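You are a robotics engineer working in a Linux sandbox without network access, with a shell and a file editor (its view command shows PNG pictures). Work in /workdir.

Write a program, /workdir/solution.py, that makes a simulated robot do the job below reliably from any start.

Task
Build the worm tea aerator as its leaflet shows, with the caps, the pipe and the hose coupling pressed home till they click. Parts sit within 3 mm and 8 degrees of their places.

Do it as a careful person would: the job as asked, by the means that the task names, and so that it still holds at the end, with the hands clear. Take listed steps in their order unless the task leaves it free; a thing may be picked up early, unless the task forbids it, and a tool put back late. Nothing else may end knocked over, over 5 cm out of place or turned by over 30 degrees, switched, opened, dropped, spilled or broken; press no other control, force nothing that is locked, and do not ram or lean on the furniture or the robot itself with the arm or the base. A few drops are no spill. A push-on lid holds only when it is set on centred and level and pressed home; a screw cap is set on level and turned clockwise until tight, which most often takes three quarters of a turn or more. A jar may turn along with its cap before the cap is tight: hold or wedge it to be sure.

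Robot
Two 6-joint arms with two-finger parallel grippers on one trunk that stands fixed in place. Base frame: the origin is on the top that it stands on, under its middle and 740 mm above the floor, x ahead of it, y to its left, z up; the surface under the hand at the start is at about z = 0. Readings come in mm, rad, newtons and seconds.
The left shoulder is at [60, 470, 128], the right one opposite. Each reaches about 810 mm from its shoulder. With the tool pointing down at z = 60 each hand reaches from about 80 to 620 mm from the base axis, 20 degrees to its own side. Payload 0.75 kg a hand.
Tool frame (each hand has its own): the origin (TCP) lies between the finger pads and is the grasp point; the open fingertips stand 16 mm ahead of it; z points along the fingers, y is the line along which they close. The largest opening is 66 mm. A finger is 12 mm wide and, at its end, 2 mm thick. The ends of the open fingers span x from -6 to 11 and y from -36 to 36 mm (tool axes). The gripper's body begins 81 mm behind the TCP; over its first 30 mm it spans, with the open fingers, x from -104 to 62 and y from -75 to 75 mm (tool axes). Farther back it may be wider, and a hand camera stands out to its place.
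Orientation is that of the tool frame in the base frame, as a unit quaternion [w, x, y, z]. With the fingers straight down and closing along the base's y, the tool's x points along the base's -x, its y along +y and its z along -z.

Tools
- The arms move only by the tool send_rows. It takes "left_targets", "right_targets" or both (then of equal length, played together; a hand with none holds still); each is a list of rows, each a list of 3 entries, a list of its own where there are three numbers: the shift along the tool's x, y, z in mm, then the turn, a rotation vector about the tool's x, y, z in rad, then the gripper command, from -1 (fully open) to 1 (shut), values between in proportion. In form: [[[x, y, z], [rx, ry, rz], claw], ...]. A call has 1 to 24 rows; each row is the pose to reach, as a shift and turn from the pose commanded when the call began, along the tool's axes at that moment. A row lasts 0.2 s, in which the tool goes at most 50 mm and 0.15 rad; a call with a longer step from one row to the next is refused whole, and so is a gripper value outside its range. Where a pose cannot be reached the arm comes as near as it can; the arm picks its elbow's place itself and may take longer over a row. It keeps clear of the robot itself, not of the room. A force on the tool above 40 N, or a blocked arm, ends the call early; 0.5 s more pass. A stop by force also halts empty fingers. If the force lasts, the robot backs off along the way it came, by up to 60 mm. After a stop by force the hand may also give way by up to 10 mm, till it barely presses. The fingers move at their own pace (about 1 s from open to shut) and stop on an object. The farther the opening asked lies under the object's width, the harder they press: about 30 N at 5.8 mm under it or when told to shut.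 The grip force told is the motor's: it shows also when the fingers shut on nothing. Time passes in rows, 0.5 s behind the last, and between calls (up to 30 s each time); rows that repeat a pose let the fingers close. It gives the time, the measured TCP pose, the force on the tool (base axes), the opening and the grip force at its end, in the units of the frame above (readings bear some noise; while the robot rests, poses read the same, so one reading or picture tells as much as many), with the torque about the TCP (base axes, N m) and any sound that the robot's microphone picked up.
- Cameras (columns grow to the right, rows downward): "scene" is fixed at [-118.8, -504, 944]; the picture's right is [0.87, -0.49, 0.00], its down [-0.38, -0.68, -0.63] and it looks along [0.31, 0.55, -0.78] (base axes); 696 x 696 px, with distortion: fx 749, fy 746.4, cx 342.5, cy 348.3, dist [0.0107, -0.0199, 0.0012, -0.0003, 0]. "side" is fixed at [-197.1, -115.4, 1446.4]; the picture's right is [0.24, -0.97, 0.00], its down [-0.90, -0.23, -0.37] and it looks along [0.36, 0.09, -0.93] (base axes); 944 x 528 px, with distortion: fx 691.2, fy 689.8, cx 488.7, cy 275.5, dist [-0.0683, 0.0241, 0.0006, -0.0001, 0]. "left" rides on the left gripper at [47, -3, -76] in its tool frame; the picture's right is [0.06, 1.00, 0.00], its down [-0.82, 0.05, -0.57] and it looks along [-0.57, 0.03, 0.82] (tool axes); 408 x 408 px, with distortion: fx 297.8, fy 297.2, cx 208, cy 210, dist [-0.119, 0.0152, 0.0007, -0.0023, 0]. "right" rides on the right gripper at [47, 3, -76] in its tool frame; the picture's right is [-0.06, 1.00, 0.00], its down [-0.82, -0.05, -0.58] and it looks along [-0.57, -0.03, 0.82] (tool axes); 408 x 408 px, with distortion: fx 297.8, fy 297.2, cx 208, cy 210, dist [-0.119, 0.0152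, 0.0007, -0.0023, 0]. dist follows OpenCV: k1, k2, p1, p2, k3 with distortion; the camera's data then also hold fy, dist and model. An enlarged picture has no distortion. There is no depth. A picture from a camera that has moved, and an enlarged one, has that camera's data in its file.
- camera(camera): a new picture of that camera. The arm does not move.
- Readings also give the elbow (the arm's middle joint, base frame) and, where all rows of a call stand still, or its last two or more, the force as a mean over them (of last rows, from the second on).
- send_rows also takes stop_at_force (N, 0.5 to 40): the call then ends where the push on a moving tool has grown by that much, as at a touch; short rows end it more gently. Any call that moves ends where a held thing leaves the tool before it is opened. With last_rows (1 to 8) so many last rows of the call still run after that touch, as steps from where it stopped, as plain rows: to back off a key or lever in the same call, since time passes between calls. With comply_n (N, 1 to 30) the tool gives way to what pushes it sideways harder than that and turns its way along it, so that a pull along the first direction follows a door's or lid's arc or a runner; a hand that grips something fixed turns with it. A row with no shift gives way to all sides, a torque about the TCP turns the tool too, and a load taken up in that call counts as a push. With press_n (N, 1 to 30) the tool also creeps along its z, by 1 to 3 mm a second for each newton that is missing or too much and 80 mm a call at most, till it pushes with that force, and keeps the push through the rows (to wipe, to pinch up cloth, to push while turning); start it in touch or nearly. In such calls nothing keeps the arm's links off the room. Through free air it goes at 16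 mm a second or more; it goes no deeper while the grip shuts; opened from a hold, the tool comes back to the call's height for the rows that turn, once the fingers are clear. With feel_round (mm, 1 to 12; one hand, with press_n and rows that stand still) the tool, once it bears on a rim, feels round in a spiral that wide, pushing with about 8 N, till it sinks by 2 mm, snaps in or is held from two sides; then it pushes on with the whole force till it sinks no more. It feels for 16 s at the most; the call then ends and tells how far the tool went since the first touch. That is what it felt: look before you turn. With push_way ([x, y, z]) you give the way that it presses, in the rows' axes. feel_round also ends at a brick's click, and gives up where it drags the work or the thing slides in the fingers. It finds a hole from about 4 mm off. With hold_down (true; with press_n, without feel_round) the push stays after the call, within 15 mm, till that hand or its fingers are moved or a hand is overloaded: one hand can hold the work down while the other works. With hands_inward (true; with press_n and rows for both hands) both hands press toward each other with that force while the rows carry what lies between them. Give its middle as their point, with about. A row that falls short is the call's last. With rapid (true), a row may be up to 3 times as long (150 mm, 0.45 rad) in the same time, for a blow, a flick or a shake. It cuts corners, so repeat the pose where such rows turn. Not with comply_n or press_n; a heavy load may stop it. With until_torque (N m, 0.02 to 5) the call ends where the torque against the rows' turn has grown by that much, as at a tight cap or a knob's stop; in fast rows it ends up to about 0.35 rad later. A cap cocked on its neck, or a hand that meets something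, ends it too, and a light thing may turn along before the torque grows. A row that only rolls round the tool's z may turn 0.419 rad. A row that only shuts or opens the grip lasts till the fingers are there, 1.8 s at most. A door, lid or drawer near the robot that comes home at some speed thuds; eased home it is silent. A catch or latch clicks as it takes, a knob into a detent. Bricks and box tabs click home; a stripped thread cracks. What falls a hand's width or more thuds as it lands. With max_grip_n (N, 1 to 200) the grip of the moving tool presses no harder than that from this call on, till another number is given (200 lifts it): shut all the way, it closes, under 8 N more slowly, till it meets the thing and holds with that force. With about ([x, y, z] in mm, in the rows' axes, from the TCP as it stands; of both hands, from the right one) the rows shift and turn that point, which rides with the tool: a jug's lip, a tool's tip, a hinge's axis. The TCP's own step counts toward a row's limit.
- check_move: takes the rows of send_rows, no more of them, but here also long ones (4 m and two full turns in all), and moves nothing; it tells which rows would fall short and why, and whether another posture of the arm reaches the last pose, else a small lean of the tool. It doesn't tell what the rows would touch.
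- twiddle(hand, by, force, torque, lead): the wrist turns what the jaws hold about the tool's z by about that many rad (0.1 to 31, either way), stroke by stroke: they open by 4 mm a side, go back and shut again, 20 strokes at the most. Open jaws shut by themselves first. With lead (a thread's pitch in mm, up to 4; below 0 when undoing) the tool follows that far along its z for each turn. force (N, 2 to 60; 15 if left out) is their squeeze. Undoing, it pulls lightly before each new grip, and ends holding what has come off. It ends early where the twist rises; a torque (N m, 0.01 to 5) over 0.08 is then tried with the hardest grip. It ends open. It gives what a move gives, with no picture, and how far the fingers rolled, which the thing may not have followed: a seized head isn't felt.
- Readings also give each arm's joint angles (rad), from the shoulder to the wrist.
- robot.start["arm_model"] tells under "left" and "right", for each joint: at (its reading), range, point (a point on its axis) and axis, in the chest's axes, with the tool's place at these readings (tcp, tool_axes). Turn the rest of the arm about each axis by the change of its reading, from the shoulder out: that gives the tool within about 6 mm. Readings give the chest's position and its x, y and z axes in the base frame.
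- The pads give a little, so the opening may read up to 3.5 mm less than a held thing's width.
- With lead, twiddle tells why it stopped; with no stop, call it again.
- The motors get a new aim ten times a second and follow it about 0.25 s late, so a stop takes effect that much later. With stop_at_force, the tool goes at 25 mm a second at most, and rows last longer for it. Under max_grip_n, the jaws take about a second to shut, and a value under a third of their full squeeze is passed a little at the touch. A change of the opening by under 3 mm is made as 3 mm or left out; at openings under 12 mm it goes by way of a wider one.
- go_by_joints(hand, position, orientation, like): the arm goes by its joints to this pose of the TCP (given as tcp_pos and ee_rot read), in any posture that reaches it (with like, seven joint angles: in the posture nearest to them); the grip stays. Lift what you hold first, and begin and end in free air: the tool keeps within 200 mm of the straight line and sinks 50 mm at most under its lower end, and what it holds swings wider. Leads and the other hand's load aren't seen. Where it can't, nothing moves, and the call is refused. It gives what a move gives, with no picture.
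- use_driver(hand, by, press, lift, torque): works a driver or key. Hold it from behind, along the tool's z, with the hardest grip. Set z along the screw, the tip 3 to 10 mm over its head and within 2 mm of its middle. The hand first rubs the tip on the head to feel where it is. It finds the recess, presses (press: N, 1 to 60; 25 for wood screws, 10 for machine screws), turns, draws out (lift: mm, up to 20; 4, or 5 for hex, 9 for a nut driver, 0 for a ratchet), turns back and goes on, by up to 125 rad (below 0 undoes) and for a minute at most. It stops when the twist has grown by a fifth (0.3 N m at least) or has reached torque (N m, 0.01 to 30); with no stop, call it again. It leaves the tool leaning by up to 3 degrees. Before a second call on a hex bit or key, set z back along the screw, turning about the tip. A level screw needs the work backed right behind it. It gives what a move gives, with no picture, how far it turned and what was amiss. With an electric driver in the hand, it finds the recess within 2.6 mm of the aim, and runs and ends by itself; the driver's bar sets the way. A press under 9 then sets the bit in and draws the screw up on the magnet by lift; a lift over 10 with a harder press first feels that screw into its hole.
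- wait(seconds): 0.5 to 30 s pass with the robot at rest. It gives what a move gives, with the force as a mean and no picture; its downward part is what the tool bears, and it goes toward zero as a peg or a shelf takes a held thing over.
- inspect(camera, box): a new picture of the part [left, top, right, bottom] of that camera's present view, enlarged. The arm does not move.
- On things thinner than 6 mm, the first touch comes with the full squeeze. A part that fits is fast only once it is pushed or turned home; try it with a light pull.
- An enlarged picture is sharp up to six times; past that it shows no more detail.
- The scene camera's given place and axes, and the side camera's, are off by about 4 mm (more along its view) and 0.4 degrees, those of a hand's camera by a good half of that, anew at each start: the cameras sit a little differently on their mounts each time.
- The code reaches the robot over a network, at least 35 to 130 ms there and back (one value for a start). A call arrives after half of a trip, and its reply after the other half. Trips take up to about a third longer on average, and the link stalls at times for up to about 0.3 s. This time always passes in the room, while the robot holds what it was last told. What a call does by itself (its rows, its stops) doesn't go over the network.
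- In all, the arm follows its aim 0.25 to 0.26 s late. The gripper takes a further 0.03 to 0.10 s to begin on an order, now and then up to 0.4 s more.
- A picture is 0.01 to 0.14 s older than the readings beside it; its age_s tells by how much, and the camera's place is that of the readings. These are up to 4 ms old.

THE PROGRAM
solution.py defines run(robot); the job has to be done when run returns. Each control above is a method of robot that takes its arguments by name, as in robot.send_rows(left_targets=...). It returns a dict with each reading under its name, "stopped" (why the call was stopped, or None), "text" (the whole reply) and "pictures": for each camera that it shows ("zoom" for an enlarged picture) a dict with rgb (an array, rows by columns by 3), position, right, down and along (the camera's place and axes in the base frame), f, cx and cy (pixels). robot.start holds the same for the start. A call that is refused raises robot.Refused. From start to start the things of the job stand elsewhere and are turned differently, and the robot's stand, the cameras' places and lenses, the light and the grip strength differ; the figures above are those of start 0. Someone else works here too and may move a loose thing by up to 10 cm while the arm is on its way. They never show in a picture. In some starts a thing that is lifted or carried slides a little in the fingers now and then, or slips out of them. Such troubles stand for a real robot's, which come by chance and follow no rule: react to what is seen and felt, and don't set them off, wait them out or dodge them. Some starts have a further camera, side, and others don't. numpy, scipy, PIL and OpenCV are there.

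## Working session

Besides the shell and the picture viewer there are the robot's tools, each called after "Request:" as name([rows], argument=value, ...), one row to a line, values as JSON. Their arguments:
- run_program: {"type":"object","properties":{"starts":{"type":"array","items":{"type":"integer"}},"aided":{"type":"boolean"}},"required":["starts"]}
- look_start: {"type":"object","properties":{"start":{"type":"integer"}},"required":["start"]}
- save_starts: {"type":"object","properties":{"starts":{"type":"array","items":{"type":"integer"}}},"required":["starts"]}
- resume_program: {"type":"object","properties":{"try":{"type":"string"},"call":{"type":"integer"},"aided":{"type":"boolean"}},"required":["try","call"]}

Start 0 reads:
time_s: 0.0
left_tcp_pos: [299.5, 292.2, 331.0]
left_ee_rot: [-0.005, 0.001, 1.0, 0.004]
left_wrist_force: [0.3, 0.2, 0.1]
left_ft_torque: [0.02, -0.03, 0.02]
left_finger_gap: 65.9
left_gripper_force: 0.1
left_joint angles: [0.639, -0.14, 0.0, 1.379, 0.0, 1.916, 0.635]
left_elbow: [74.0, 459.9, 433.2]
right_tcp_pos: [395.2, -469.2, 203.4]
right_ee_rot: [-0.007, 0.0, 1.0, 0.001]
right_wrist_force: [-0.3, -0.3, 0.4]
right_ft_torque: [0.03, 0.04, 0.02]
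right_finger_gap: 65.9
right_gripper_force: 0.0
right_joint angles: [0.002, -0.066, 0.0, 1.731, 0.002, 1.491, 0.0]
right_elbow: [98.9, -470.0, 431.0]
chest position: [0.2, -0.0, 128.0]
chest axes: [[1.0, 0.0, 0.0], [0.0, 1.0, 0.0], [0.0, 0.0, 1.0]]
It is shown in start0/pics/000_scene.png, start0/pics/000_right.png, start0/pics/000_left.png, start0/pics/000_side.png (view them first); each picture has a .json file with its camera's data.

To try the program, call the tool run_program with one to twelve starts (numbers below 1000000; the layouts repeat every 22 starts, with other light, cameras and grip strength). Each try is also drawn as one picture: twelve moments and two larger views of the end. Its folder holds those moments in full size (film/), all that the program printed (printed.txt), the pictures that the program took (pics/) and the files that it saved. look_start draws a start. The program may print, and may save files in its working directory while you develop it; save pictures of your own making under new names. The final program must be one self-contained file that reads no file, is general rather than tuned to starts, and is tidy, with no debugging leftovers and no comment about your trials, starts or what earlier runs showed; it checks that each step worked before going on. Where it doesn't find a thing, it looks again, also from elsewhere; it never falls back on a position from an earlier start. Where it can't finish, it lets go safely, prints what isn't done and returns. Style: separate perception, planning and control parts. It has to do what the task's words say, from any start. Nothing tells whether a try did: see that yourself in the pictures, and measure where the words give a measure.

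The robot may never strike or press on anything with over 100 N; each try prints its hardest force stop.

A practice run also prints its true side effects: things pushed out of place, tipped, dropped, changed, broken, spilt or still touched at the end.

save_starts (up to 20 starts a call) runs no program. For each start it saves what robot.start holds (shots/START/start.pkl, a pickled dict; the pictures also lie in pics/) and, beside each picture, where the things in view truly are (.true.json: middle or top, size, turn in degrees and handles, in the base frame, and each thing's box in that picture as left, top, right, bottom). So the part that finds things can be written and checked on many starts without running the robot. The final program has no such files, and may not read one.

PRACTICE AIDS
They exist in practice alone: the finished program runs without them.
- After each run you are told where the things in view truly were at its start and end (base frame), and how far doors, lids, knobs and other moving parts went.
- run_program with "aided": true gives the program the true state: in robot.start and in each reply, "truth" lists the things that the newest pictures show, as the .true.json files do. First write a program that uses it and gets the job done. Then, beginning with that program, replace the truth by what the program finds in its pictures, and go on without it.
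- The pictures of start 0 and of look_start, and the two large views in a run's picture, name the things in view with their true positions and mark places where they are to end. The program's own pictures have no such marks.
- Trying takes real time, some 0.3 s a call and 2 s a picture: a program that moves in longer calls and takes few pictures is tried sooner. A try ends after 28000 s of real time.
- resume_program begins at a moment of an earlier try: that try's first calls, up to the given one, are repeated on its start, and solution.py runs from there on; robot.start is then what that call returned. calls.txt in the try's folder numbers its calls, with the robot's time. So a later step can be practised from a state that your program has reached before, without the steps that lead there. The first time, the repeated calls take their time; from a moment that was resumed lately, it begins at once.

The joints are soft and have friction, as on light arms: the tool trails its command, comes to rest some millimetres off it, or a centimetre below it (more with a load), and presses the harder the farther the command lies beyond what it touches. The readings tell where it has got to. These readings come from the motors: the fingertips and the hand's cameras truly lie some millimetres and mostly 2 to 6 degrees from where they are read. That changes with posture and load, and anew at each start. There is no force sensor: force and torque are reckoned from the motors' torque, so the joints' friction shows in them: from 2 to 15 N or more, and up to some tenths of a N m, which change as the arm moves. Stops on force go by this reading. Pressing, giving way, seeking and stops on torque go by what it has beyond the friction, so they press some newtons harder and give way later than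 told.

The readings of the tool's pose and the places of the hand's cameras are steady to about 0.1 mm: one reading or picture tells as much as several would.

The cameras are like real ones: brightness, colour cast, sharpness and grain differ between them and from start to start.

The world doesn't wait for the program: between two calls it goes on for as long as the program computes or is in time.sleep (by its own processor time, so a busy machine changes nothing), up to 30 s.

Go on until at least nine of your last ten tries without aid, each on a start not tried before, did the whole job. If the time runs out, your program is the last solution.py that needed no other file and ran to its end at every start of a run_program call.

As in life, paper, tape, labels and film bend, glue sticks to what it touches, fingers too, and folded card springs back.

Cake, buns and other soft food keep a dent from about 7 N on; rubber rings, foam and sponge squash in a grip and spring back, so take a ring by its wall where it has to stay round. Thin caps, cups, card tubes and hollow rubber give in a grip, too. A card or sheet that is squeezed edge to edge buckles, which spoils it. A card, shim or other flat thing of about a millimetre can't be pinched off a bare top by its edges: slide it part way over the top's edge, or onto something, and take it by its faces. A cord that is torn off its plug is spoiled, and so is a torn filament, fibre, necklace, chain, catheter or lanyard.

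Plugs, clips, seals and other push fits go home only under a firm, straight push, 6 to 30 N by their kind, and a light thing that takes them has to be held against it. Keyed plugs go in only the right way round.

```bash
cd /workdir; ls -laR . | head -100; nproc; free -g; python3 -c "import cv2, scipy, numpy; print(cv2.__version__, scipy.__version__, numpy.__version__)"
```

```text
.:
total 16
drwxr-xr-x  4 agent agent 4096 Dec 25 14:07 .
drwxr-xr-x 22 root  root  4096 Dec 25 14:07 ..
drwxr-xr-x  2 agent agent 4096 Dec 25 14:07 pics
drwxr-xr-x  3 agent agent 4096 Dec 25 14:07 start0

./pics:
total 8
drwxr-xr-x 2 agent agent 4096 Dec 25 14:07 .
drwxr-xr-x 4 agent agent 4096 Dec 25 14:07 ..

./start0:
total 12
drwxr-xr-x 3 agent agent 4096 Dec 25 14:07 .
drwxr-xr-x 4 agent agent 4096 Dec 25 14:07 ..
drwxr-xr-x 2 agent agent 4096 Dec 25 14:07 pics

./start0/pics:
total 1900
drwxr-xr-x 2 agent agent   4096 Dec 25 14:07 .
drwxr-xr-x 3 agent agent   4096 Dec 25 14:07 ..
-rw-r--r-- 1 agent agent    272 Jan  1  1970 000_left.json
-rw-r--r-- 1 agent agent 260411 Jan  1  1970 000_left.png
-rw-r--r-- 1 agent agent    275 Jan  1  1970 000_right.json
-rw-r--r-- 1 agent agent 193288 Jan  1  1970 000_right.png
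-rw-r--r-- 1 agent agent    276 Jan  1  1970 000_scene.json
-rw-r--r-- 1 agent agent 683754 Jan  1  1970 000_scene.png
-rw-r--r-- 1 agent agent    274 Jan  1  1970 000_side.json
-rw-r--r-- 1 agent agent 774789 Jan  1  1970 000_side.png
2
               total        used        free      shared  buff/cache   available
Mem:               3           0           3           0           0           3
Swap:              0           0           0
4.12.0 1.16.1 2.3.5
```

View /workdir/start0/pics/000_scene.png

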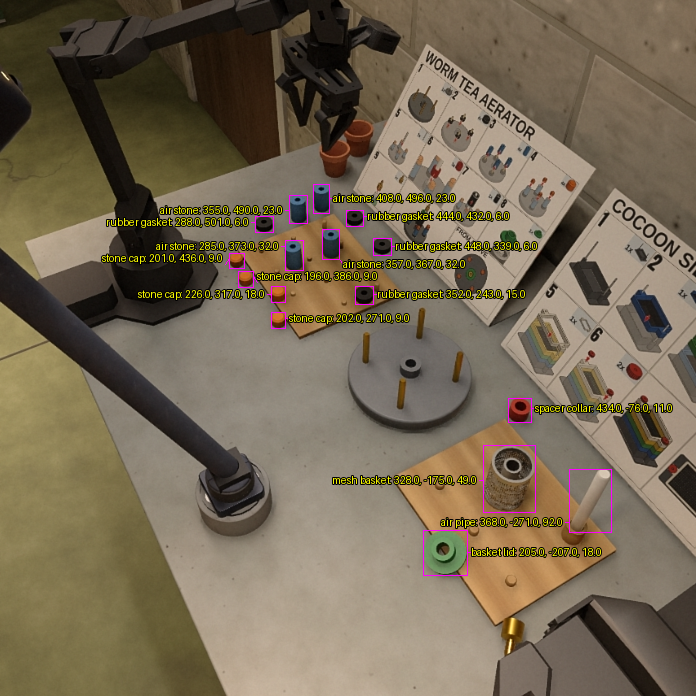

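View /workdir/start0/pics/000_side.png

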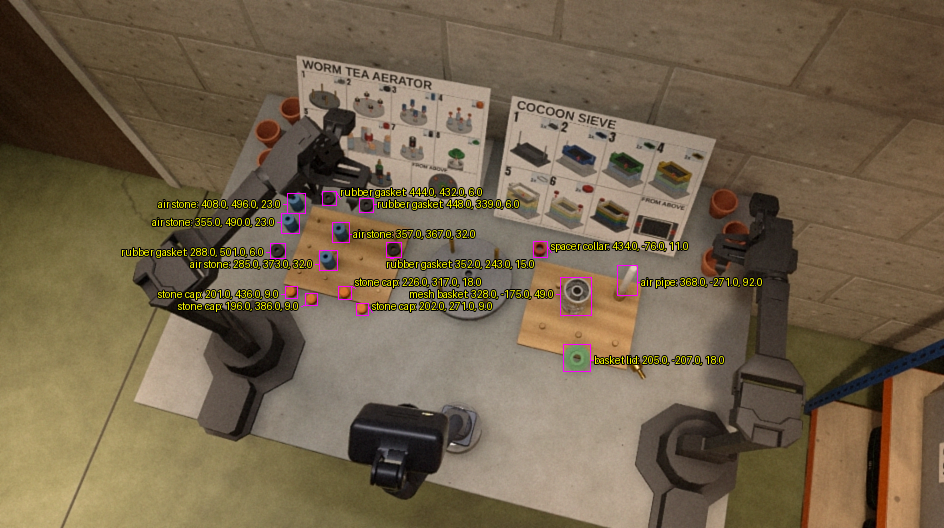

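View /workdir/start0/pics/000_left.png

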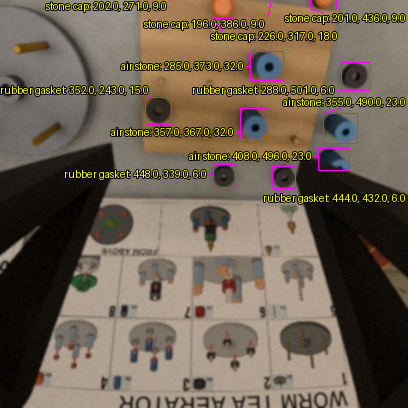

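View /workdir/start0/pics/000_right.png

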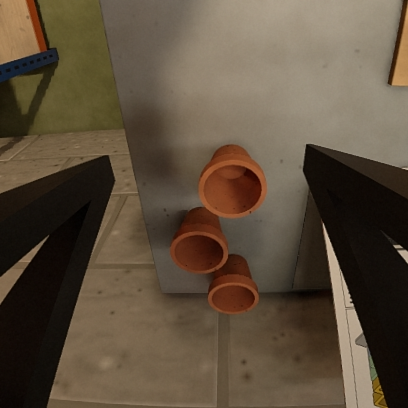

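Request:
save_starts(starts=[0,1,2,3,4,5,6,7,8,9,10,11,12,13,14,15,16,17,18,19])

```text
shots/0: start.pkl, pics/000_scene.true.json, pics/000_right.true.json, pics/000_left.true.json, pics/000_side.true.json
shots/1: start.pkl, pics/000_scene.true.json, pics/000_right.true.json, pics/000_left.true.json, pics/000_side.true.json
shots/2: start.pkl, pics/000_scene.true.json, pics/000_right.true.json, pics/000_left.true.json, pics/000_side.true.json
shots/3: start.pkl, pics/000_scene.true.json, pics/000_right.true.json, pics/000_left.true.json, pics/000_side.true.json
shots/4: start.pkl, pics/000_scene.true.json, pics/000_right.true.json, pics/000_left.true.json, pics/000_side.true.json
shots/5: start.pkl, pics/000_scene.true.json, pics/000_right.true.json, pics/000_left.true.json, pics/000_side.true.json
shots/6: start.pkl, pics/000_scene.true.json, pics/000_right.true.json, pics/000_left.true.json, pics/000_side.true.json
shots/7: start.pkl, pics/000_scene.true.json, pics/000_right.true.json, pics/000_left.true.json, pics/000_side.true.json
shots/8: start.pkl, pics/000_scene.true.json, pics/000_right.true.json, pics/000_left.true.json, pics/000_side.true.json
shots/9: start.pkl, pics/000_scene.true.json, pics/000_right.true.json, pics/000_left.true.json, pics/000_side.true.json
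shots/10: start.pkl, pics/000_scene.true.json, pics/000_right.true.json, pics/000_left.true.json, pics/000_side.true.json
shots/11: start.pkl, pics/000_scene.true.json, pics/000_right.true.json, pics/000_left.true.json, pics/000_side.true.json
shots/12: start.pkl, pics/000_scene.true.json, pics/000_right.true.json, pics/000_left.true.json, pics/000_side.true.json
shots/13: start.pkl, pics/000_scene.true.json, pics/000_right.true.json, pics/000_left.true.json, pics/000_side.true.json
shots/14: start.pkl, pics/000_scene.true.json, pics/000_right.true.json, pics/000_left.true.json, pics/000_side.true.json
shots/15: start.pkl, pics/000_scene.true.json, pics/000_right.true.json, pics/000_left.true.json, pics/000_side.true.json
shots/16: start.pkl, pics/000_scene.true.json, pics/000_right.true.json, pics/000_left.true.json, pics/000_side.true.json
shots/17: start.pkl, pics/000_scene.true.json, pics/000_right.true.json, pics/000_left.true.json, pics/000_side.true.json
shots/18: start.pkl, pics/000_scene.true.json, pics/000_right.true.json, pics/000_left.true.json, pics/000_side.true.json
shots/19: start.pkl, pics/000_scene.true.json, pics/000_right.true.json, pics/000_left.true.json, pics/000_side.true.json
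```

```bash
cd /workdir; cat start0/pics/*.json; ls shots shots/0 shots/0/pics; cat shots/0/pics/*scene.true.json
```

```text
{"position": [253.3, 288.6, 407.9], "right": [-0.0581, 0.9983, 0.0089], "down": [0.8226, 0.0428, 0.567], "along": [0.5657, 0.0402, -0.8237], "f": 297.8, "cx": 208.0, "cy": 210.0, "fy": 297.2, "dist": [-0.119, 0.0152, 0.0007, -0.0023, 0], "model": "radial", "age_s": 0.025}{"position": [348.6, -467.2, 280.5], "right": [0.0593, 0.9982, 0.0004], "down": [0.8239, -0.0491, 0.5646], "along": [0.5636, -0.0331, -0.8254], "f": 297.8, "cx": 208.0, "cy": 210.0, "fy": 297.2, "dist": [-0.119, 0.0152, 0.0007, -0.0023, 0], "model": "radial", "age_s": 0.035}{"position": [-118.8, -504.0, 944.0], "right": [0.8693, -0.4943, 0.0], "down": [-0.3841, -0.6755, -0.6294], "along": [0.3111, 0.5472, -0.7771], "f": 749.0, "cx": 342.5, "cy": 348.3, "fy": 746.4, "dist": [0.0107, -0.0199, 0.0012, -0.0003, 0], "model": "radial", "age_s": 0.095}{"position": [-197.1, -115.4, 1446.4], "right": [0.244, -0.9698, 0.0], "down": [-0.9021, -0.227, -0.367], "along": [0.3559, 0.0896, -0.9302], "f": 691.2, "cx": 488.7, "cy": 275.5, "fy": 689.8, "dist": [-0.0683, 0.0241, 0.0006, -0.0001, 0], "model": "radial", "age_s": 0.065}shots:
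0
1
10
11
12
13
14
15
16
17
18
19
2
3
4
5
6
7
8
9

shots/0:
pics
start.pkl

shots/0/pics:
000_left.json
000_left.png
000_left.true.json
000_right.json
000_right.png
000_right.true.json
000_scene.json
000_scene.png
000_scene.true.json
000_side.json
000_side.png
000_side.true.json
{"time_s": 0.0, "things": [{"name": "rubber gasket", "centre": [288.0, 501.0, 6.0], "size": [32.0, 32.0, 12.0], "yaw": -148.0, "tilt": 0, "foot_top_z": [0.0, 12.0], "box": [255, 216, 273, 232]}, {"name": "air stone", "centre": [408.0, 496.0, 23.0], "size": [29.0, 29.0, 45.0], "yaw": 101.0, "tilt": 0, "foot_top_z": [0.0, 45.0], "box": [313, 184, 329, 213]}, {"name": "rubber gasket", "centre": [448.0, 339.0, 6.0], "size": [32.0, 32.0, 12.0], "yaw": 68.0, "tilt": 0, "foot_top_z": [0.0, 12.0], "box": [373, 238, 391, 255]}, {"name": "air stone", "centre": [357.0, 367.0, 32.0], "size": [29.0, 29.0, 45.0], "yaw": -16.0, "tilt": 0, "foot_top_z": [9.0, 54.0], "box": [322, 229, 339, 259]}, {"name": "rubber gasket", "centre": [444.0, 432.0, 6.0], "size": [32.0, 32.0, 12.0], "yaw": 148.0, "tilt": 0, "foot_top_z": [0.0, 12.0], "box": [346, 210, 363, 226]}, {"name": "air stone", "centre": [355.0, 490.0, 23.0], "size": [29.0, 29.0, 45.0], "yaw": -20.0, "tilt": 0, "foot_top_z": [0.0, 45.0], "box": [289, 195, 307, 223]}, {"name": "rubber gasket", "centre": [352.0, 243.0, 15.0], "size": [32.0, 32.0, 12.0], "yaw": -11.0, "tilt": 0, "foot_top_z": [9.0, 21.0], "box": [355, 286, 373, 304]}, {"name": "air stone", "centre": [285.0, 373.0, 32.0], "size": [29.0, 29.0, 45.0], "yaw": -68.0, "tilt": 0, "foot_top_z": [9.0, 54.0], "box": [285, 240, 303, 270]}, {"name": "spacer collar", "centre": [434.0, -76.0, 11.0], "size": [30.0, 30.0, 22.0], "yaw": 46.0, "tilt": 0, "foot_top_z": [0.0, 22.0], "box": [508, 398, 531, 422]}, {"name":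 "mesh basket", "centre": [328.0, -175.0, 49.0], "size": [56.0, 56.0, 80.0], "yaw": -157.0, "tilt": 0, "foot_top_z": [9.0, 89.0], "box": [483, 445, 535, 512]}, {"name": "basket lid", "centre": [205.0, -207.0, 18.0], "size": [57.0, 57.0, 20.0], "yaw": -79.0, "tilt": 19, "foot_top_z": [-2.0, 39.0], "box": [423, 530, 467, 575]}, {"name": "stone cap", "centre": [201.0, 436.0, 9.0], "size": [24.0, 24.0, 17.0], "yaw": -139.0, "tilt": 0, "foot_top_z": [0.0, 17.0], "box": [229, 253, 244, 268]}, {"name": "stone cap", "centre": [196.0, 386.0, 9.0], "size": [24.0, 24.0, 17.0], "yaw": -156.0, "tilt": 0, "foot_top_z": [0.0, 17.0], "box": [238, 271, 253, 287]}, {"name": "stone cap", "centre": [202.0, 271.0, 9.0], "size": [24.0, 24.0, 17.0], "yaw": 20.0, "tilt": 0, "foot_top_z": [0.0, 17.0], "box": [271, 312, 285, 328]}, {"name": "stone cap", "centre": [226.0, 317.0, 18.0], "size": [24.0, 24.0, 17.0], "yaw": 77.0, "tilt": 0, "foot_top_z": [9.0, 26.0], "box": [271, 286, 285, 302]}, {"name": "air pipe", "centre": [368.0, -271.0, 92.0], "size": [16.0, 16.0, 165.0], "yaw": -90.0, "tilt": 0, "foot_top_z": [9.0, 174.0], "box": [569, 469, 611, 532]}]}
```

```bash
cd /workdir; cat > solution.py <<'E'
import cv2
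def run(robot):
    print(robot.start.keys())
    print(robot.start.get('text'))
    print(robot.start.get('arm_model'))
    print(robot.start.get('truth'))
    for b in ([345,40,600,295],[400,50,530,180],[480,110,610,240],[350,130,480,260],[430,190,560,320],[340,290,480,430],[400,420,520,540],[540,450,660,570],[410,520,550,660],[220,170,400,350]):
        r = robot.inspect(camera='scene', box=b)
    print(r.keys(), r['text'])
    for b in ([280,50,500,220],):
        r = robot.inspect(camera='side', box=b)
    for b in ([0,180,200,380],[100,180,300,380],[200,180,400,380],[60,190,180,310],[150,190,270,310],[250,190,370,310]):
        r = robot.inspect(camera='left', box=b)
E
python3 -c "
import pickle
s=pickle.load(open('shots/0/start.pkl','rb'))
for k,v in s.items():
    if k!='pictures': print(k, v)
"
```

```text
stopped None
text time_s: 0.0
left_tcp_pos: [299.5, 292.2, 331.0]
left_ee_rot: [-0.005, 0.001, 1.0, 0.004]
left_wrist_force: [0.3, 0.2, 0.1]
left_ft_torque: [0.02, -0.03, 0.02]
left_finger_gap: 65.9
left_gripper_force: 0.1
left_joint angles: [0.639, -0.14, 0.0, 1.379, 0.0, 1.916, 0.635]
left_elbow: [74.0, 459.9, 433.2]
right_tcp_pos: [395.2, -469.2, 203.4]
right_ee_rot: [-0.007, 0.0, 1.0, 0.001]
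right_wrist_force: [-0.3, -0.3, 0.4]
right_ft_torque: [0.03, 0.04, 0.02]
right_finger_gap: 65.9
right_gripper_force: 0.0
right_joint angles: [0.002, -0.066, 0.0, 1.731, 0.002, 1.491, 0.0]
right_elbow: [98.9, -470.0, 431.0]
chest position: [0.2, -0.0, 128.0]
chest axes: [[1.0, 0.0, 0.0], [0.0, 1.0, 0.0], [0.0, 0.0, 1.0]]
time_s 0.0
left_tcp_pos [299.5, 292.2, 331.0]
left_ee_rot [-0.005, 0.001, 1.0, 0.004]
left_wrist_force [0.3, 0.2, 0.1]
left_ft_torque [0.02, -0.03, 0.02]
left_finger_gap 65.9
left_gripper_force 0.1
left_joint angles [0.639, -0.14, 0.0, 1.379, 0.0, 1.916, 0.635]
left_elbow [74.0, 459.9, 433.2]
right_tcp_pos [395.2, -469.2, 203.4]
right_ee_rot [-0.007, 0.0, 1.0, 0.001]
right_wrist_force [-0.3, -0.3, 0.4]
right_ft_torque [0.03, 0.04, 0.02]
right_finger_gap 65.9
right_gripper_force 0.0
right_joint angles [0.002, -0.066, 0.0, 1.731, 0.002, 1.491, 0.0]
right_elbow [98.9, -470.0, 431.0]
chest position [0.2, -0.0, 128.0]
chest axes [[1.0, 0.0, 0.0], [0.0, 1.0, 0.0], [0.0, 0.0, 1.0]]
arm_model {'left': {'at': [0.63844, -0.13928, 0.0, 1.37951, 0.00052, 1.91567, 0.63565], 'range': [[-3.05433, 3.05433], [-1.81514, 1.22173], [0.0, 0.0], [0.03491, 3.10669], [-3.05433, 3.05433], [-1.8326, 2.19911], [-3.05433, 3.05433]], 'point': [[60.0, 470.0, -48.0], [60.0, 470.0, 0.0], [60.0, 470.0, 0.0], [73.9, 459.7, 305.4], [225.8, 346.9, 370.3], [301.8, 290.6, 402.8], [300.6, 291.4, 298.0]], 'axis': [[0.0, 0.0, -1.0], [0.5959, 0.8031, 0.0], [0.0, 0.0, 0.0], [0.5959, 0.8031, 0.0], [-0.7596, 0.5637, -0.3245], [0.596, 0.8029, -0.0005], [0.0119, -0.0082, 0.9999]], 'slides': [False, False, False, False, False, False, False], 'tcp': [299.5, 292.2, 203.0], 'tool_axes': [[-0.9999, 0.0021, 0.0111], [0.0021, 1.0, 0.0081], [-0.0111, 0.0082, -0.9999]]}, 'right': {'at': [0.00175, -0.06667, 0.0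, 1.73189, 0.00105, 1.49069, 0.00052], 'range': [[-3.05433, 3.05433], [-1.81514, 1.22173], [0.0, 0.0], [0.03491, 3.10669], [-3.05433, 3.05433], [-1.8326, 2.19911], [-3.05433, 3.05433]], 'point': [[60.0, -470.0, -48.0], [60.0, -470.0, 0.0], [60.0, -470.0, 0.0], [99.4, -469.9, 303.3], [298.5, -469.6, 284.5], [398.1, -469.4, 275.1], [396.6, -469.3, 170.3]], 'axis': [[0.0, 0.0, 1.0], [-0.0017, 1.0, 0.0], [0.0, 0.0, 0.0], [-0.0017, 1.0, 0.0], [0.9955, 0.0017, -0.0943], [-0.0016, 1.0, 0.001], [-0.0143, 0.001, -0.9999]], 'slides': [False, False, False, False, False, False, False], 'tcp': [395.3, -469.2, 75.3], 'tool_axes': [[-0.9999, -0.0004, 0.0135], [-0.0003, 1.0, 0.001], [-0.0135, 0.001, -0.9999]]}}
```

Request:
run_program(starts=[0], aided=true)

```text
start 0: the program ran to its end; ended at 2 s after 17 calls; force stops 0; side effects: none; picture: runs/002_start0/film.png
truly, at the start (base frame, mm): rubber gasket middle [288.0, 501.0, 6.0], turned -148.0 degrees; air stone middle [408.0, 496.0, 23.0], turned 101.0 degrees; rubber gasket middle [448.0, 339.0, 6.0], turned 68.0 degrees; air stone middle [357.0, 367.0, 32.0], turned -16.0 degrees; rubber gasket middle [444.0, 432.0, 6.0], turned 148.0 degrees; air stone middle [355.0, 490.0, 23.0], turned -20.0 degrees; rubber gasket middle [352.0, 243.0, 15.0], turned -11.0 degrees; air stone middle [285.0, 373.0, 32.0], turned -68.0 degrees; spacer collar middle [434.0, -76.0, 11.0], turned 46.0 degrees; mesh basket middle [328.0, -175.0, 49.0], turned -157.0 degrees; basket lid middle [205.0, -207.0, 18.0], turned -79.0 degrees; stone cap middle [201.0, 436.0, 9.0], turned -139.0 degrees; stone cap middle [196.0, 386.0, 9.0], turned -156.0 degrees; stone cap middle [202.0, 271.0, 9.0], turned 20.0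 degrees; stone cap middle [226.0, 317.0, 18.0], turned 77.0 degrees; air pipe middle [368.0, -271.0, 92.0], turned -90.0 degrees
truly, at the end (base frame, mm): rubber gasket middle [288.0, 501.0, 6.0], turned -148.0 degrees; air stone middle [408.0, 496.0, 23.0], turned 101.0 degrees; rubber gasket middle [448.0, 339.0, 6.0], turned 68.0 degrees; air stone middle [357.0, 367.0, 32.0], turned -16.0 degrees; rubber gasket middle [444.0, 432.0, 6.0], turned 148.0 degrees; air stone middle [355.0, 490.0, 23.0], turned -20.0 degrees; rubber gasket middle [352.0, 243.0, 15.0], turned -11.0 degrees; air stone middle [285.0, 373.0, 32.0], turned -68.0 degrees; spacer collar middle [434.0, -76.0, 11.0], turned 46.0 degrees; mesh basket middle [328.0, -175.0, 49.0], turned -157.0 degrees; basket lid middle [205.0, -207.0, 18.0], turned -79.0 degrees; stone cap middle [201.0, 436.0, 9.0], turned -139.0 degrees; stone cap middle [196.0, 386.0, 9.0], turned -156.0 degrees; stone cap middle [202.0, 271.0, 9.0], turned 20.0 degrees; stone cap middle [226.0, 317.0, 18.0], turned 77.0 degrees; air pipe middle [368.0, -271.0, 92.0], turned -90.0 degrees
, False, False, False, False, False, False], 'tcp': [395.3, -469.2, 75.3], 'tool_axes': [[-0.9999, -0.0004, 0.0135], [-0.0003, 1.0, 0.001], [-0.0135, 0.001, -0.9999]]}}
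[{'name': 'rubber gasket', 'centre': [288.0, 501.0, 6.0], 'size': [32.0, 32.0, 12.0], 'yaw': -148.0, 'tilt': 0, 'foot_top_z': [0.0, 12.0]}, {'name': 'air stone', 'centre': [408.0, 496.0, 23.0], 'size': [29.0, 29.0, 45.0], 'yaw': 101.0, 'tilt': 0, 'foot_top_z': [0.0, 45.0]}, {'name': 'rubber gasket', 'centre': [448.0, 339.0, 6.0], 'size': [32.0, 32.0, 12.0], 'yaw': 68.0, 'tilt': 0, 'foot_top_z': [0.0, 12.0]}, {'name': 'air stone', 'centre': [357.0, 367.0, 32.0], 'size': [29.0, 29.0, 45.0], 'yaw': -16.0, 'tilt': 0, 'foot_top_z': [9.0, 54.0]}, {'name': 'rubber gasket', 'centre': [444.0, 432.0, 6.0], 'size': [32.0, 32.0, 12.0], 'yaw': 148.0, 'tilt': 0, 'foot_top_z': [0.0, 12.0]}, {'name': 'air stone', 'centre': [355.0, 490.0, 23.0], 'size': [29.0, 29.0, 45.0], 'yaw': -20.0, 'tilt': 0, 'foot_top_z': [0.0, 45.0]}, {'name': 'rubber gasket', 'centre': [352.0, 243.0, 15.0], 'size': [32.0, 32.0, 12.0], 'yaw': -11.0, 'tilt': 0, 'foot_top_z': [9.0, 21.0]}, {'name': 'air stone', 'centre': [285.0, 373.0, 32.0], 'size': [29.0, 29.0, 45.0], 'yaw': -68.0, 'tilt': 0, 'foot_top_z': [9.0, 54.0]}, {'name': 'spacer collar', 'centre': [434.0, -76.0, 11.0], 'size': [30.0, 30.0, 22.0], 'yaw': 46.0, 'tilt': 0, 'foot_top_z': [0.0, 22.0]}, {'name': 'mesh basket', 'centre': [328.0, -175.0, 49.0], 'size': [56.0, 56.0, 80.0], 'yaw': -157.0, 'tilt': 0, 'foot_top_z': [9.0, 89.0]}, {'name': 'basket lid', 'centre': [205.0, -207.0, 18.0], 'size': [57.0, 57.0, 20.0], 'yaw': -79.0, 'tilt': 19, 'foot_top_z': [-2.0, 39.0]}, {'name': 'stone cap', 'centre': [201.0, 436.0, 9.0], 'size': [24.0, 24.0, 17.0], 'yaw': -139.0, 'tilt': 0, 'foot_top_z': [0.0, 17.0]}, {'name': 'stone cap', 'centre': [196.0, 386.0, 9.0], 'size': [24.0, 24.0, 17.0], 'yaw': -156.0, 'tilt': 0, 'foot_top_z': [0.0, 17.0]}, {'name': 'stone cap',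 'centre': [202.0, 271.0, 9.0], 'size': [24.0, 24.0, 17.0], 'yaw': 20.0, 'tilt': 0, 'foot_top_z': [0.0, 17.0]}, {'name': 'stone cap', 'centre': [226.0, 317.0, 18.0], 'size': [24.0, 24.0, 17.0], 'yaw': 77.0, 'tilt': 0, 'foot_top_z': [9.0, 26.0]}, {'name': 'air pipe', 'centre': [368.0, -271.0, 92.0], 'size': [16.0, 16.0, 165.0], 'yaw': -90.0, 'tilt': 0, 'foot_top_z': [9.0, 174.0]}]
dict_keys(['stopped', 'text', '3.85 times; it has an f, cx and cy of its own', 'truth', 'pictures']) 3.85 times; it has an f, cx and cy of its own
```

```bash
cd /workdir; ls -R runs/002_start0 | head -70; cat runs/002_start0/calls.txt; python3 -c "
from PIL import Image
import glob
for f in sorted(glob.glob('runs/002_start0/pics/*.png')): print(f, Image.open(f).size)"
```

```text
runs/002_start0:
calls.txt
film
film.png
pics
printed.txt
solution.py

runs/002_start0/film:
00_0s.png
01_0s.png
02_0s.png
03_0s.png
04_0s.png
05_0s.png
06_2s.png
07_2s.png
08_2s.png
09_2s.png
10_2s.png
11_2s.png

runs/002_start0/pics:
000_left.json
000_left.png
000_right.json
000_right.png
000_scene.json
000_scene.png
000_side.json
000_side.png
001_zoom.json
001_zoom.png
002_zoom.json
002_zoom.png
003_zoom.json
003_zoom.png
004_zoom.json
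004_zoom.png
005_zoom.json
005_zoom.png
006_zoom.json
006_zoom.png
007_zoom.json
007_zoom.png
008_zoom.json
008_zoom.png
009_zoom.json
009_zoom.png
010_zoom.json
010_zoom.png
011_zoom.json
011_zoom.png
012_zoom.json
012_zoom.png
013_zoom.json
013_zoom.png
014_zoom.json
014_zoom.png
015_zoom.json
015_zoom.png
016_zoom.json
016_zoom.png
017_zoom.json
017_zoom.png
1 0.1 s inspect
2 0.2 s inspect
3 0.3 s inspect
4 0.4 s inspect
5 0.5 s inspect
6 0.6 s inspect
7 0.8 s inspect
8 0.9 s inspect
9 1.0 s inspect
10 1.1 s inspect
11 1.2 s inspect
12 1.3 s inspect
13 1.4 s inspect
14 1.5 s inspect
15 1.6 s inspect
16 1.7 s inspect
17 1.8 s inspect
runs/002_start0/pics/000_left.png (408, 408)
runs/002_start0/pics/000_right.png (408, 408)
runs/002_start0/pics/000_scene.png (696, 696)
runs/002_start0/pics/000_side.png (944, 528)
runs/002_start0/pics/001_zoom.png (696, 696)
runs/002_start0/pics/002_zoom.png (696, 696)
runs/002_start0/pics/003_zoom.png (696, 696)
runs/002_start0/pics/004_zoom.png (696, 696)
runs/002_start0/pics/005_zoom.png (696, 696)
runs/002_start0/pics/006_zoom.png (696, 696)
runs/002_start0/pics/007_zoom.png (696, 696)
runs/002_start0/pics/008_zoom.png (696, 696)
runs/002_start0/pics/009_zoom.png (696, 696)
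runs/002_start0/pics/010_zoom.png (696, 696)
runs/002_start0/pics/011_zoom.png (944, 523)
runs/002_start0/pics/012_zoom.png (408, 408)
runs/002_start0/pics/013_zoom.png (408, 408)
runs/002_start0/pics/014_zoom.png (408, 408)
runs/002_start0/pics/015_zoom.png (408, 408)
runs/002_start0/pics/016_zoom.png (408, 408)
runs/002_start0/pics/017_zoom.png (408, 408)
```

View /workdir/runs/002_start0/pics/001_zoom.png

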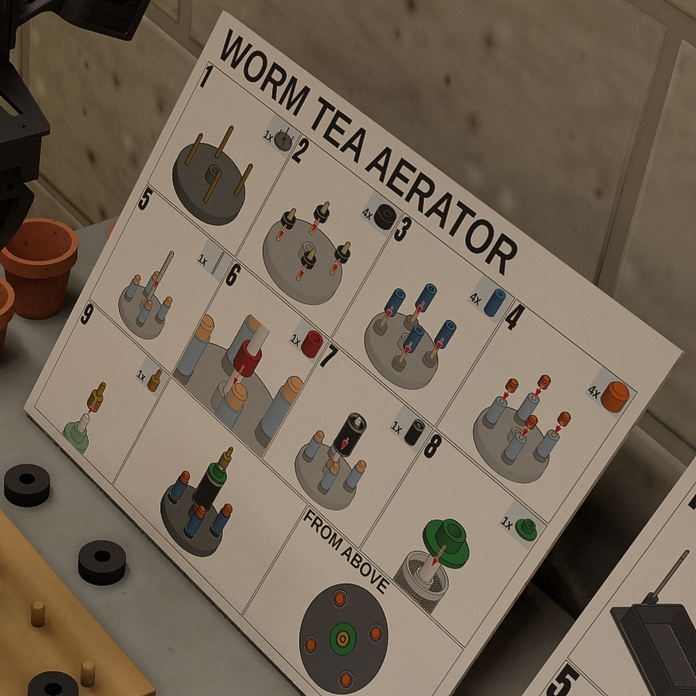

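View /workdir/runs/002_start0/pics/004_zoom.png

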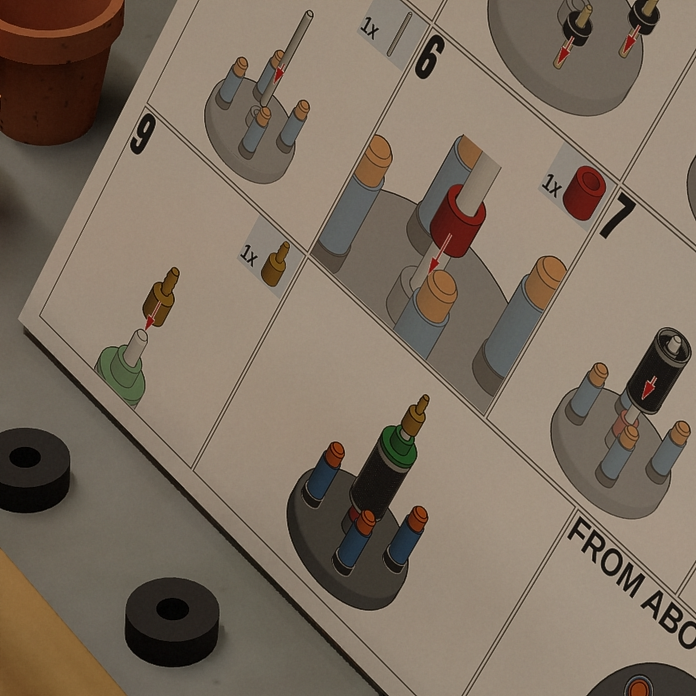

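View /workdir/runs/002_start0/pics/005_zoom.png

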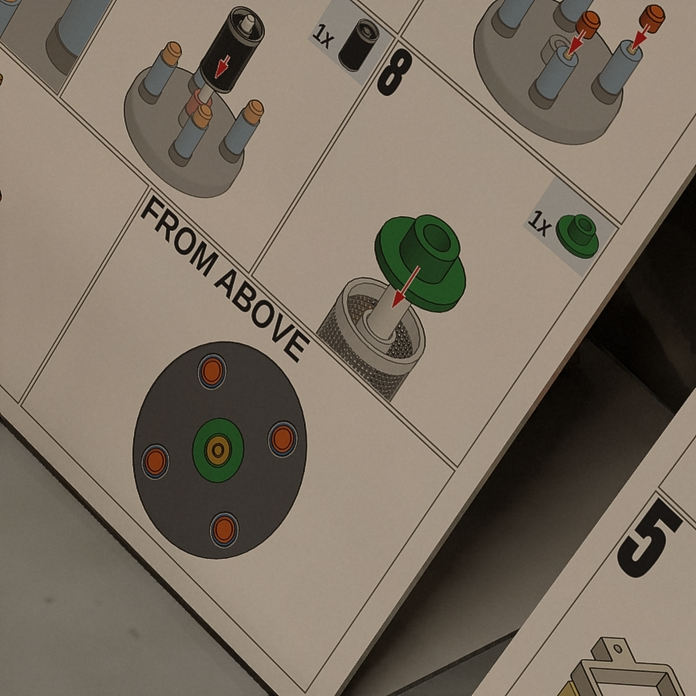

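View /workdir/runs/002_start0/pics/006_zoom.png

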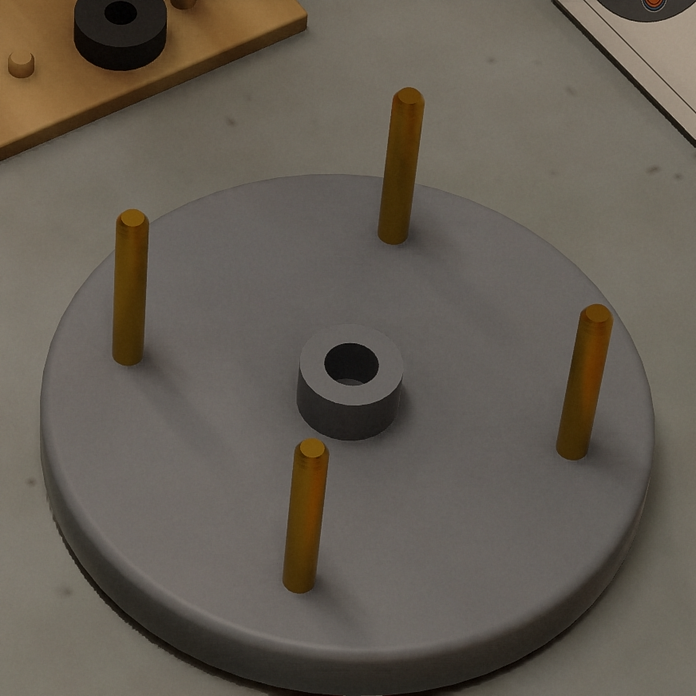

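View /workdir/runs/002_start0/pics/007_zoom.png

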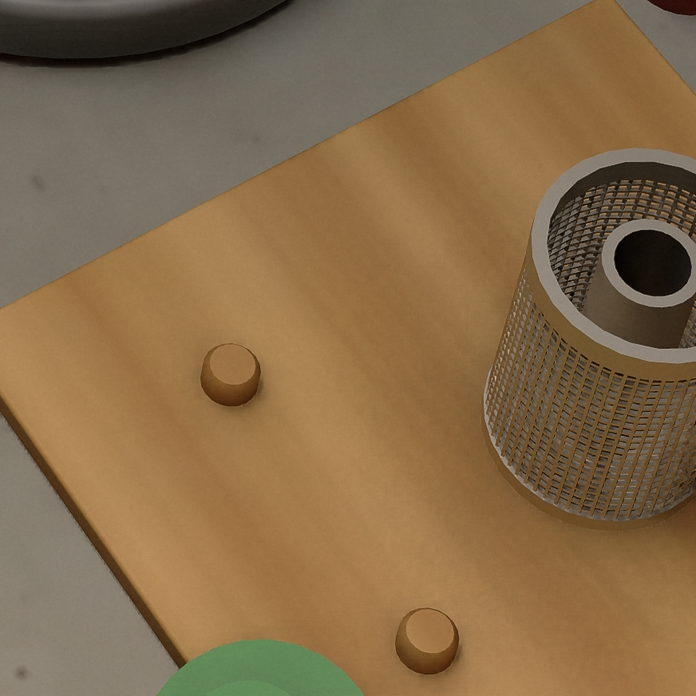

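View /workdir/runs/002_start0/pics/008_zoom.png

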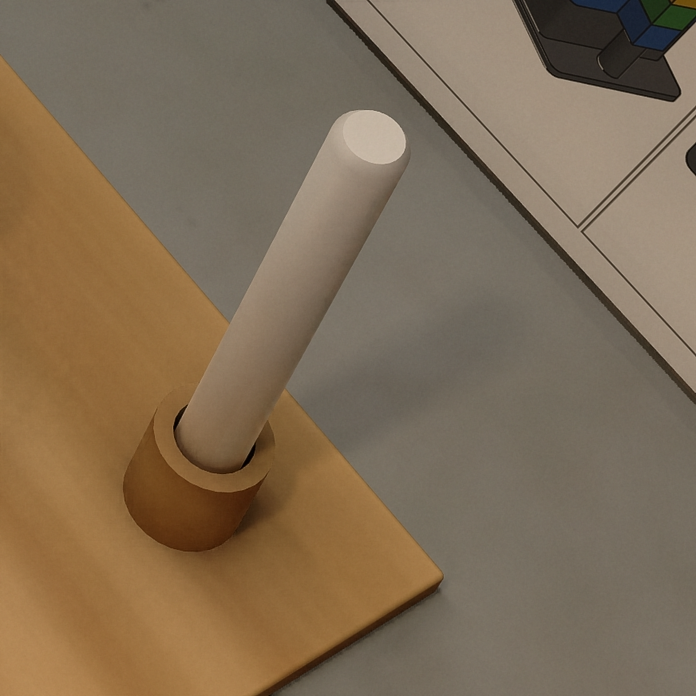

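View /workdir/runs/002_start0/pics/009_zoom.png

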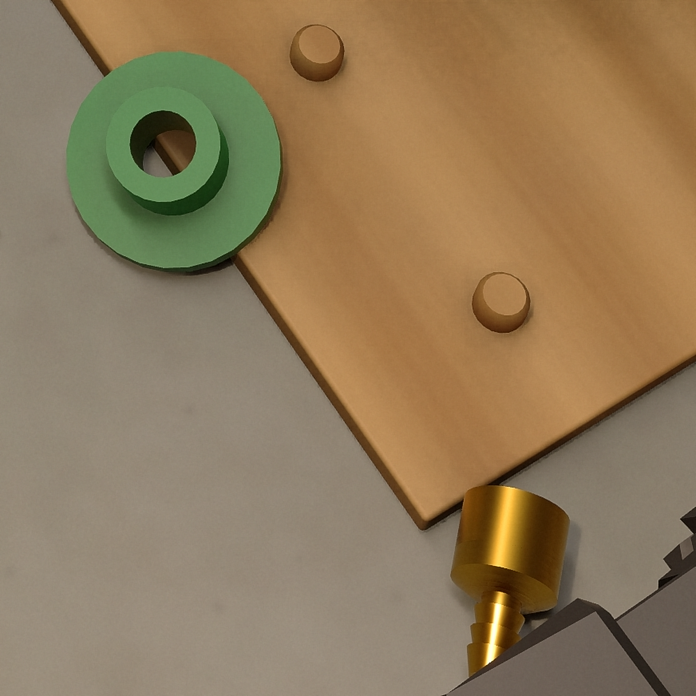

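View /workdir/runs/002_start0/pics/010_zoom.png

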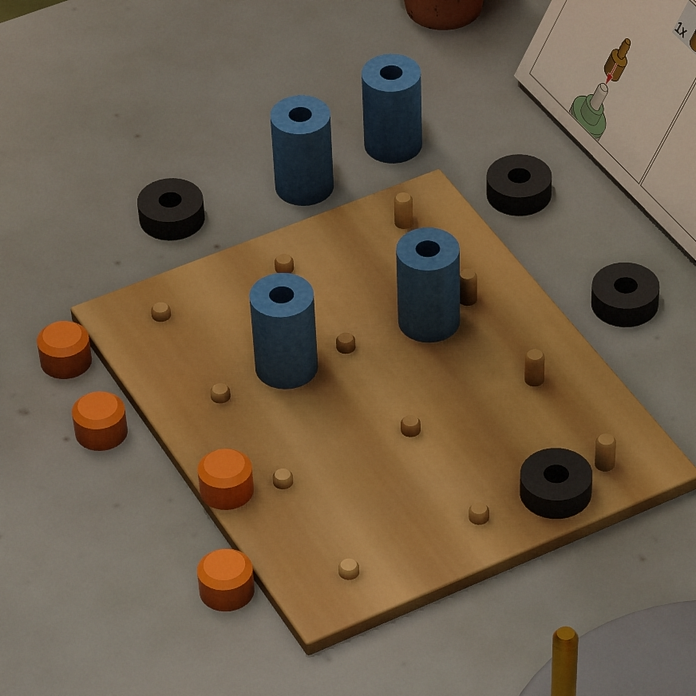

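```bash
cd /workdir; mkdir -p tmp; cat > mont.py <<'E'
import sys
from PIL import Image, ImageDraw
def mont(files, out, cols, w=None, labels=None):
    ims=[Image.open(f).convert('RGB') if isinstance(f,str) else Image.fromarray(f) for f in files]
    if w: ims=[i.resize((w,int(i.height*w/i.width)), Image.LANCZOS) for i in ims]
    W=max(i.width for i in ims);H=max(i.height for i in ims)
    rows=(len(ims)+cols-1)//cols
    M=Image.new('RGB',(W*cols,H*rows))
    for k,i in enumerate(ims):
        M.paste(i,((k%cols)*W,(k//cols)*H))
        lab = labels[k] if labels else (files[k][-28:] if isinstance(files[k],str) else str(k))
        ImageDraw.Draw(M).text(((k%cols)*W+3,(k//cols)*H+3),lab,fill=(255,255,0))
    M.save(out)
if __name__=='__main__':
    mont(sys.argv[4:],sys.argv[1],int(sys.argv[2]),int(sys.argv[3]) or None)
E
python3 mont.py tmp/m1.png 3 600 shots/{1,2,3,4,5,6}/pics/000_scene.png;python3 mont.py tmp/m2.png 4 450 shots/{7,8,9,10,11,12,13,14,15,16,17,18}/pics/000_scene.png
```

```text
(no output)
```

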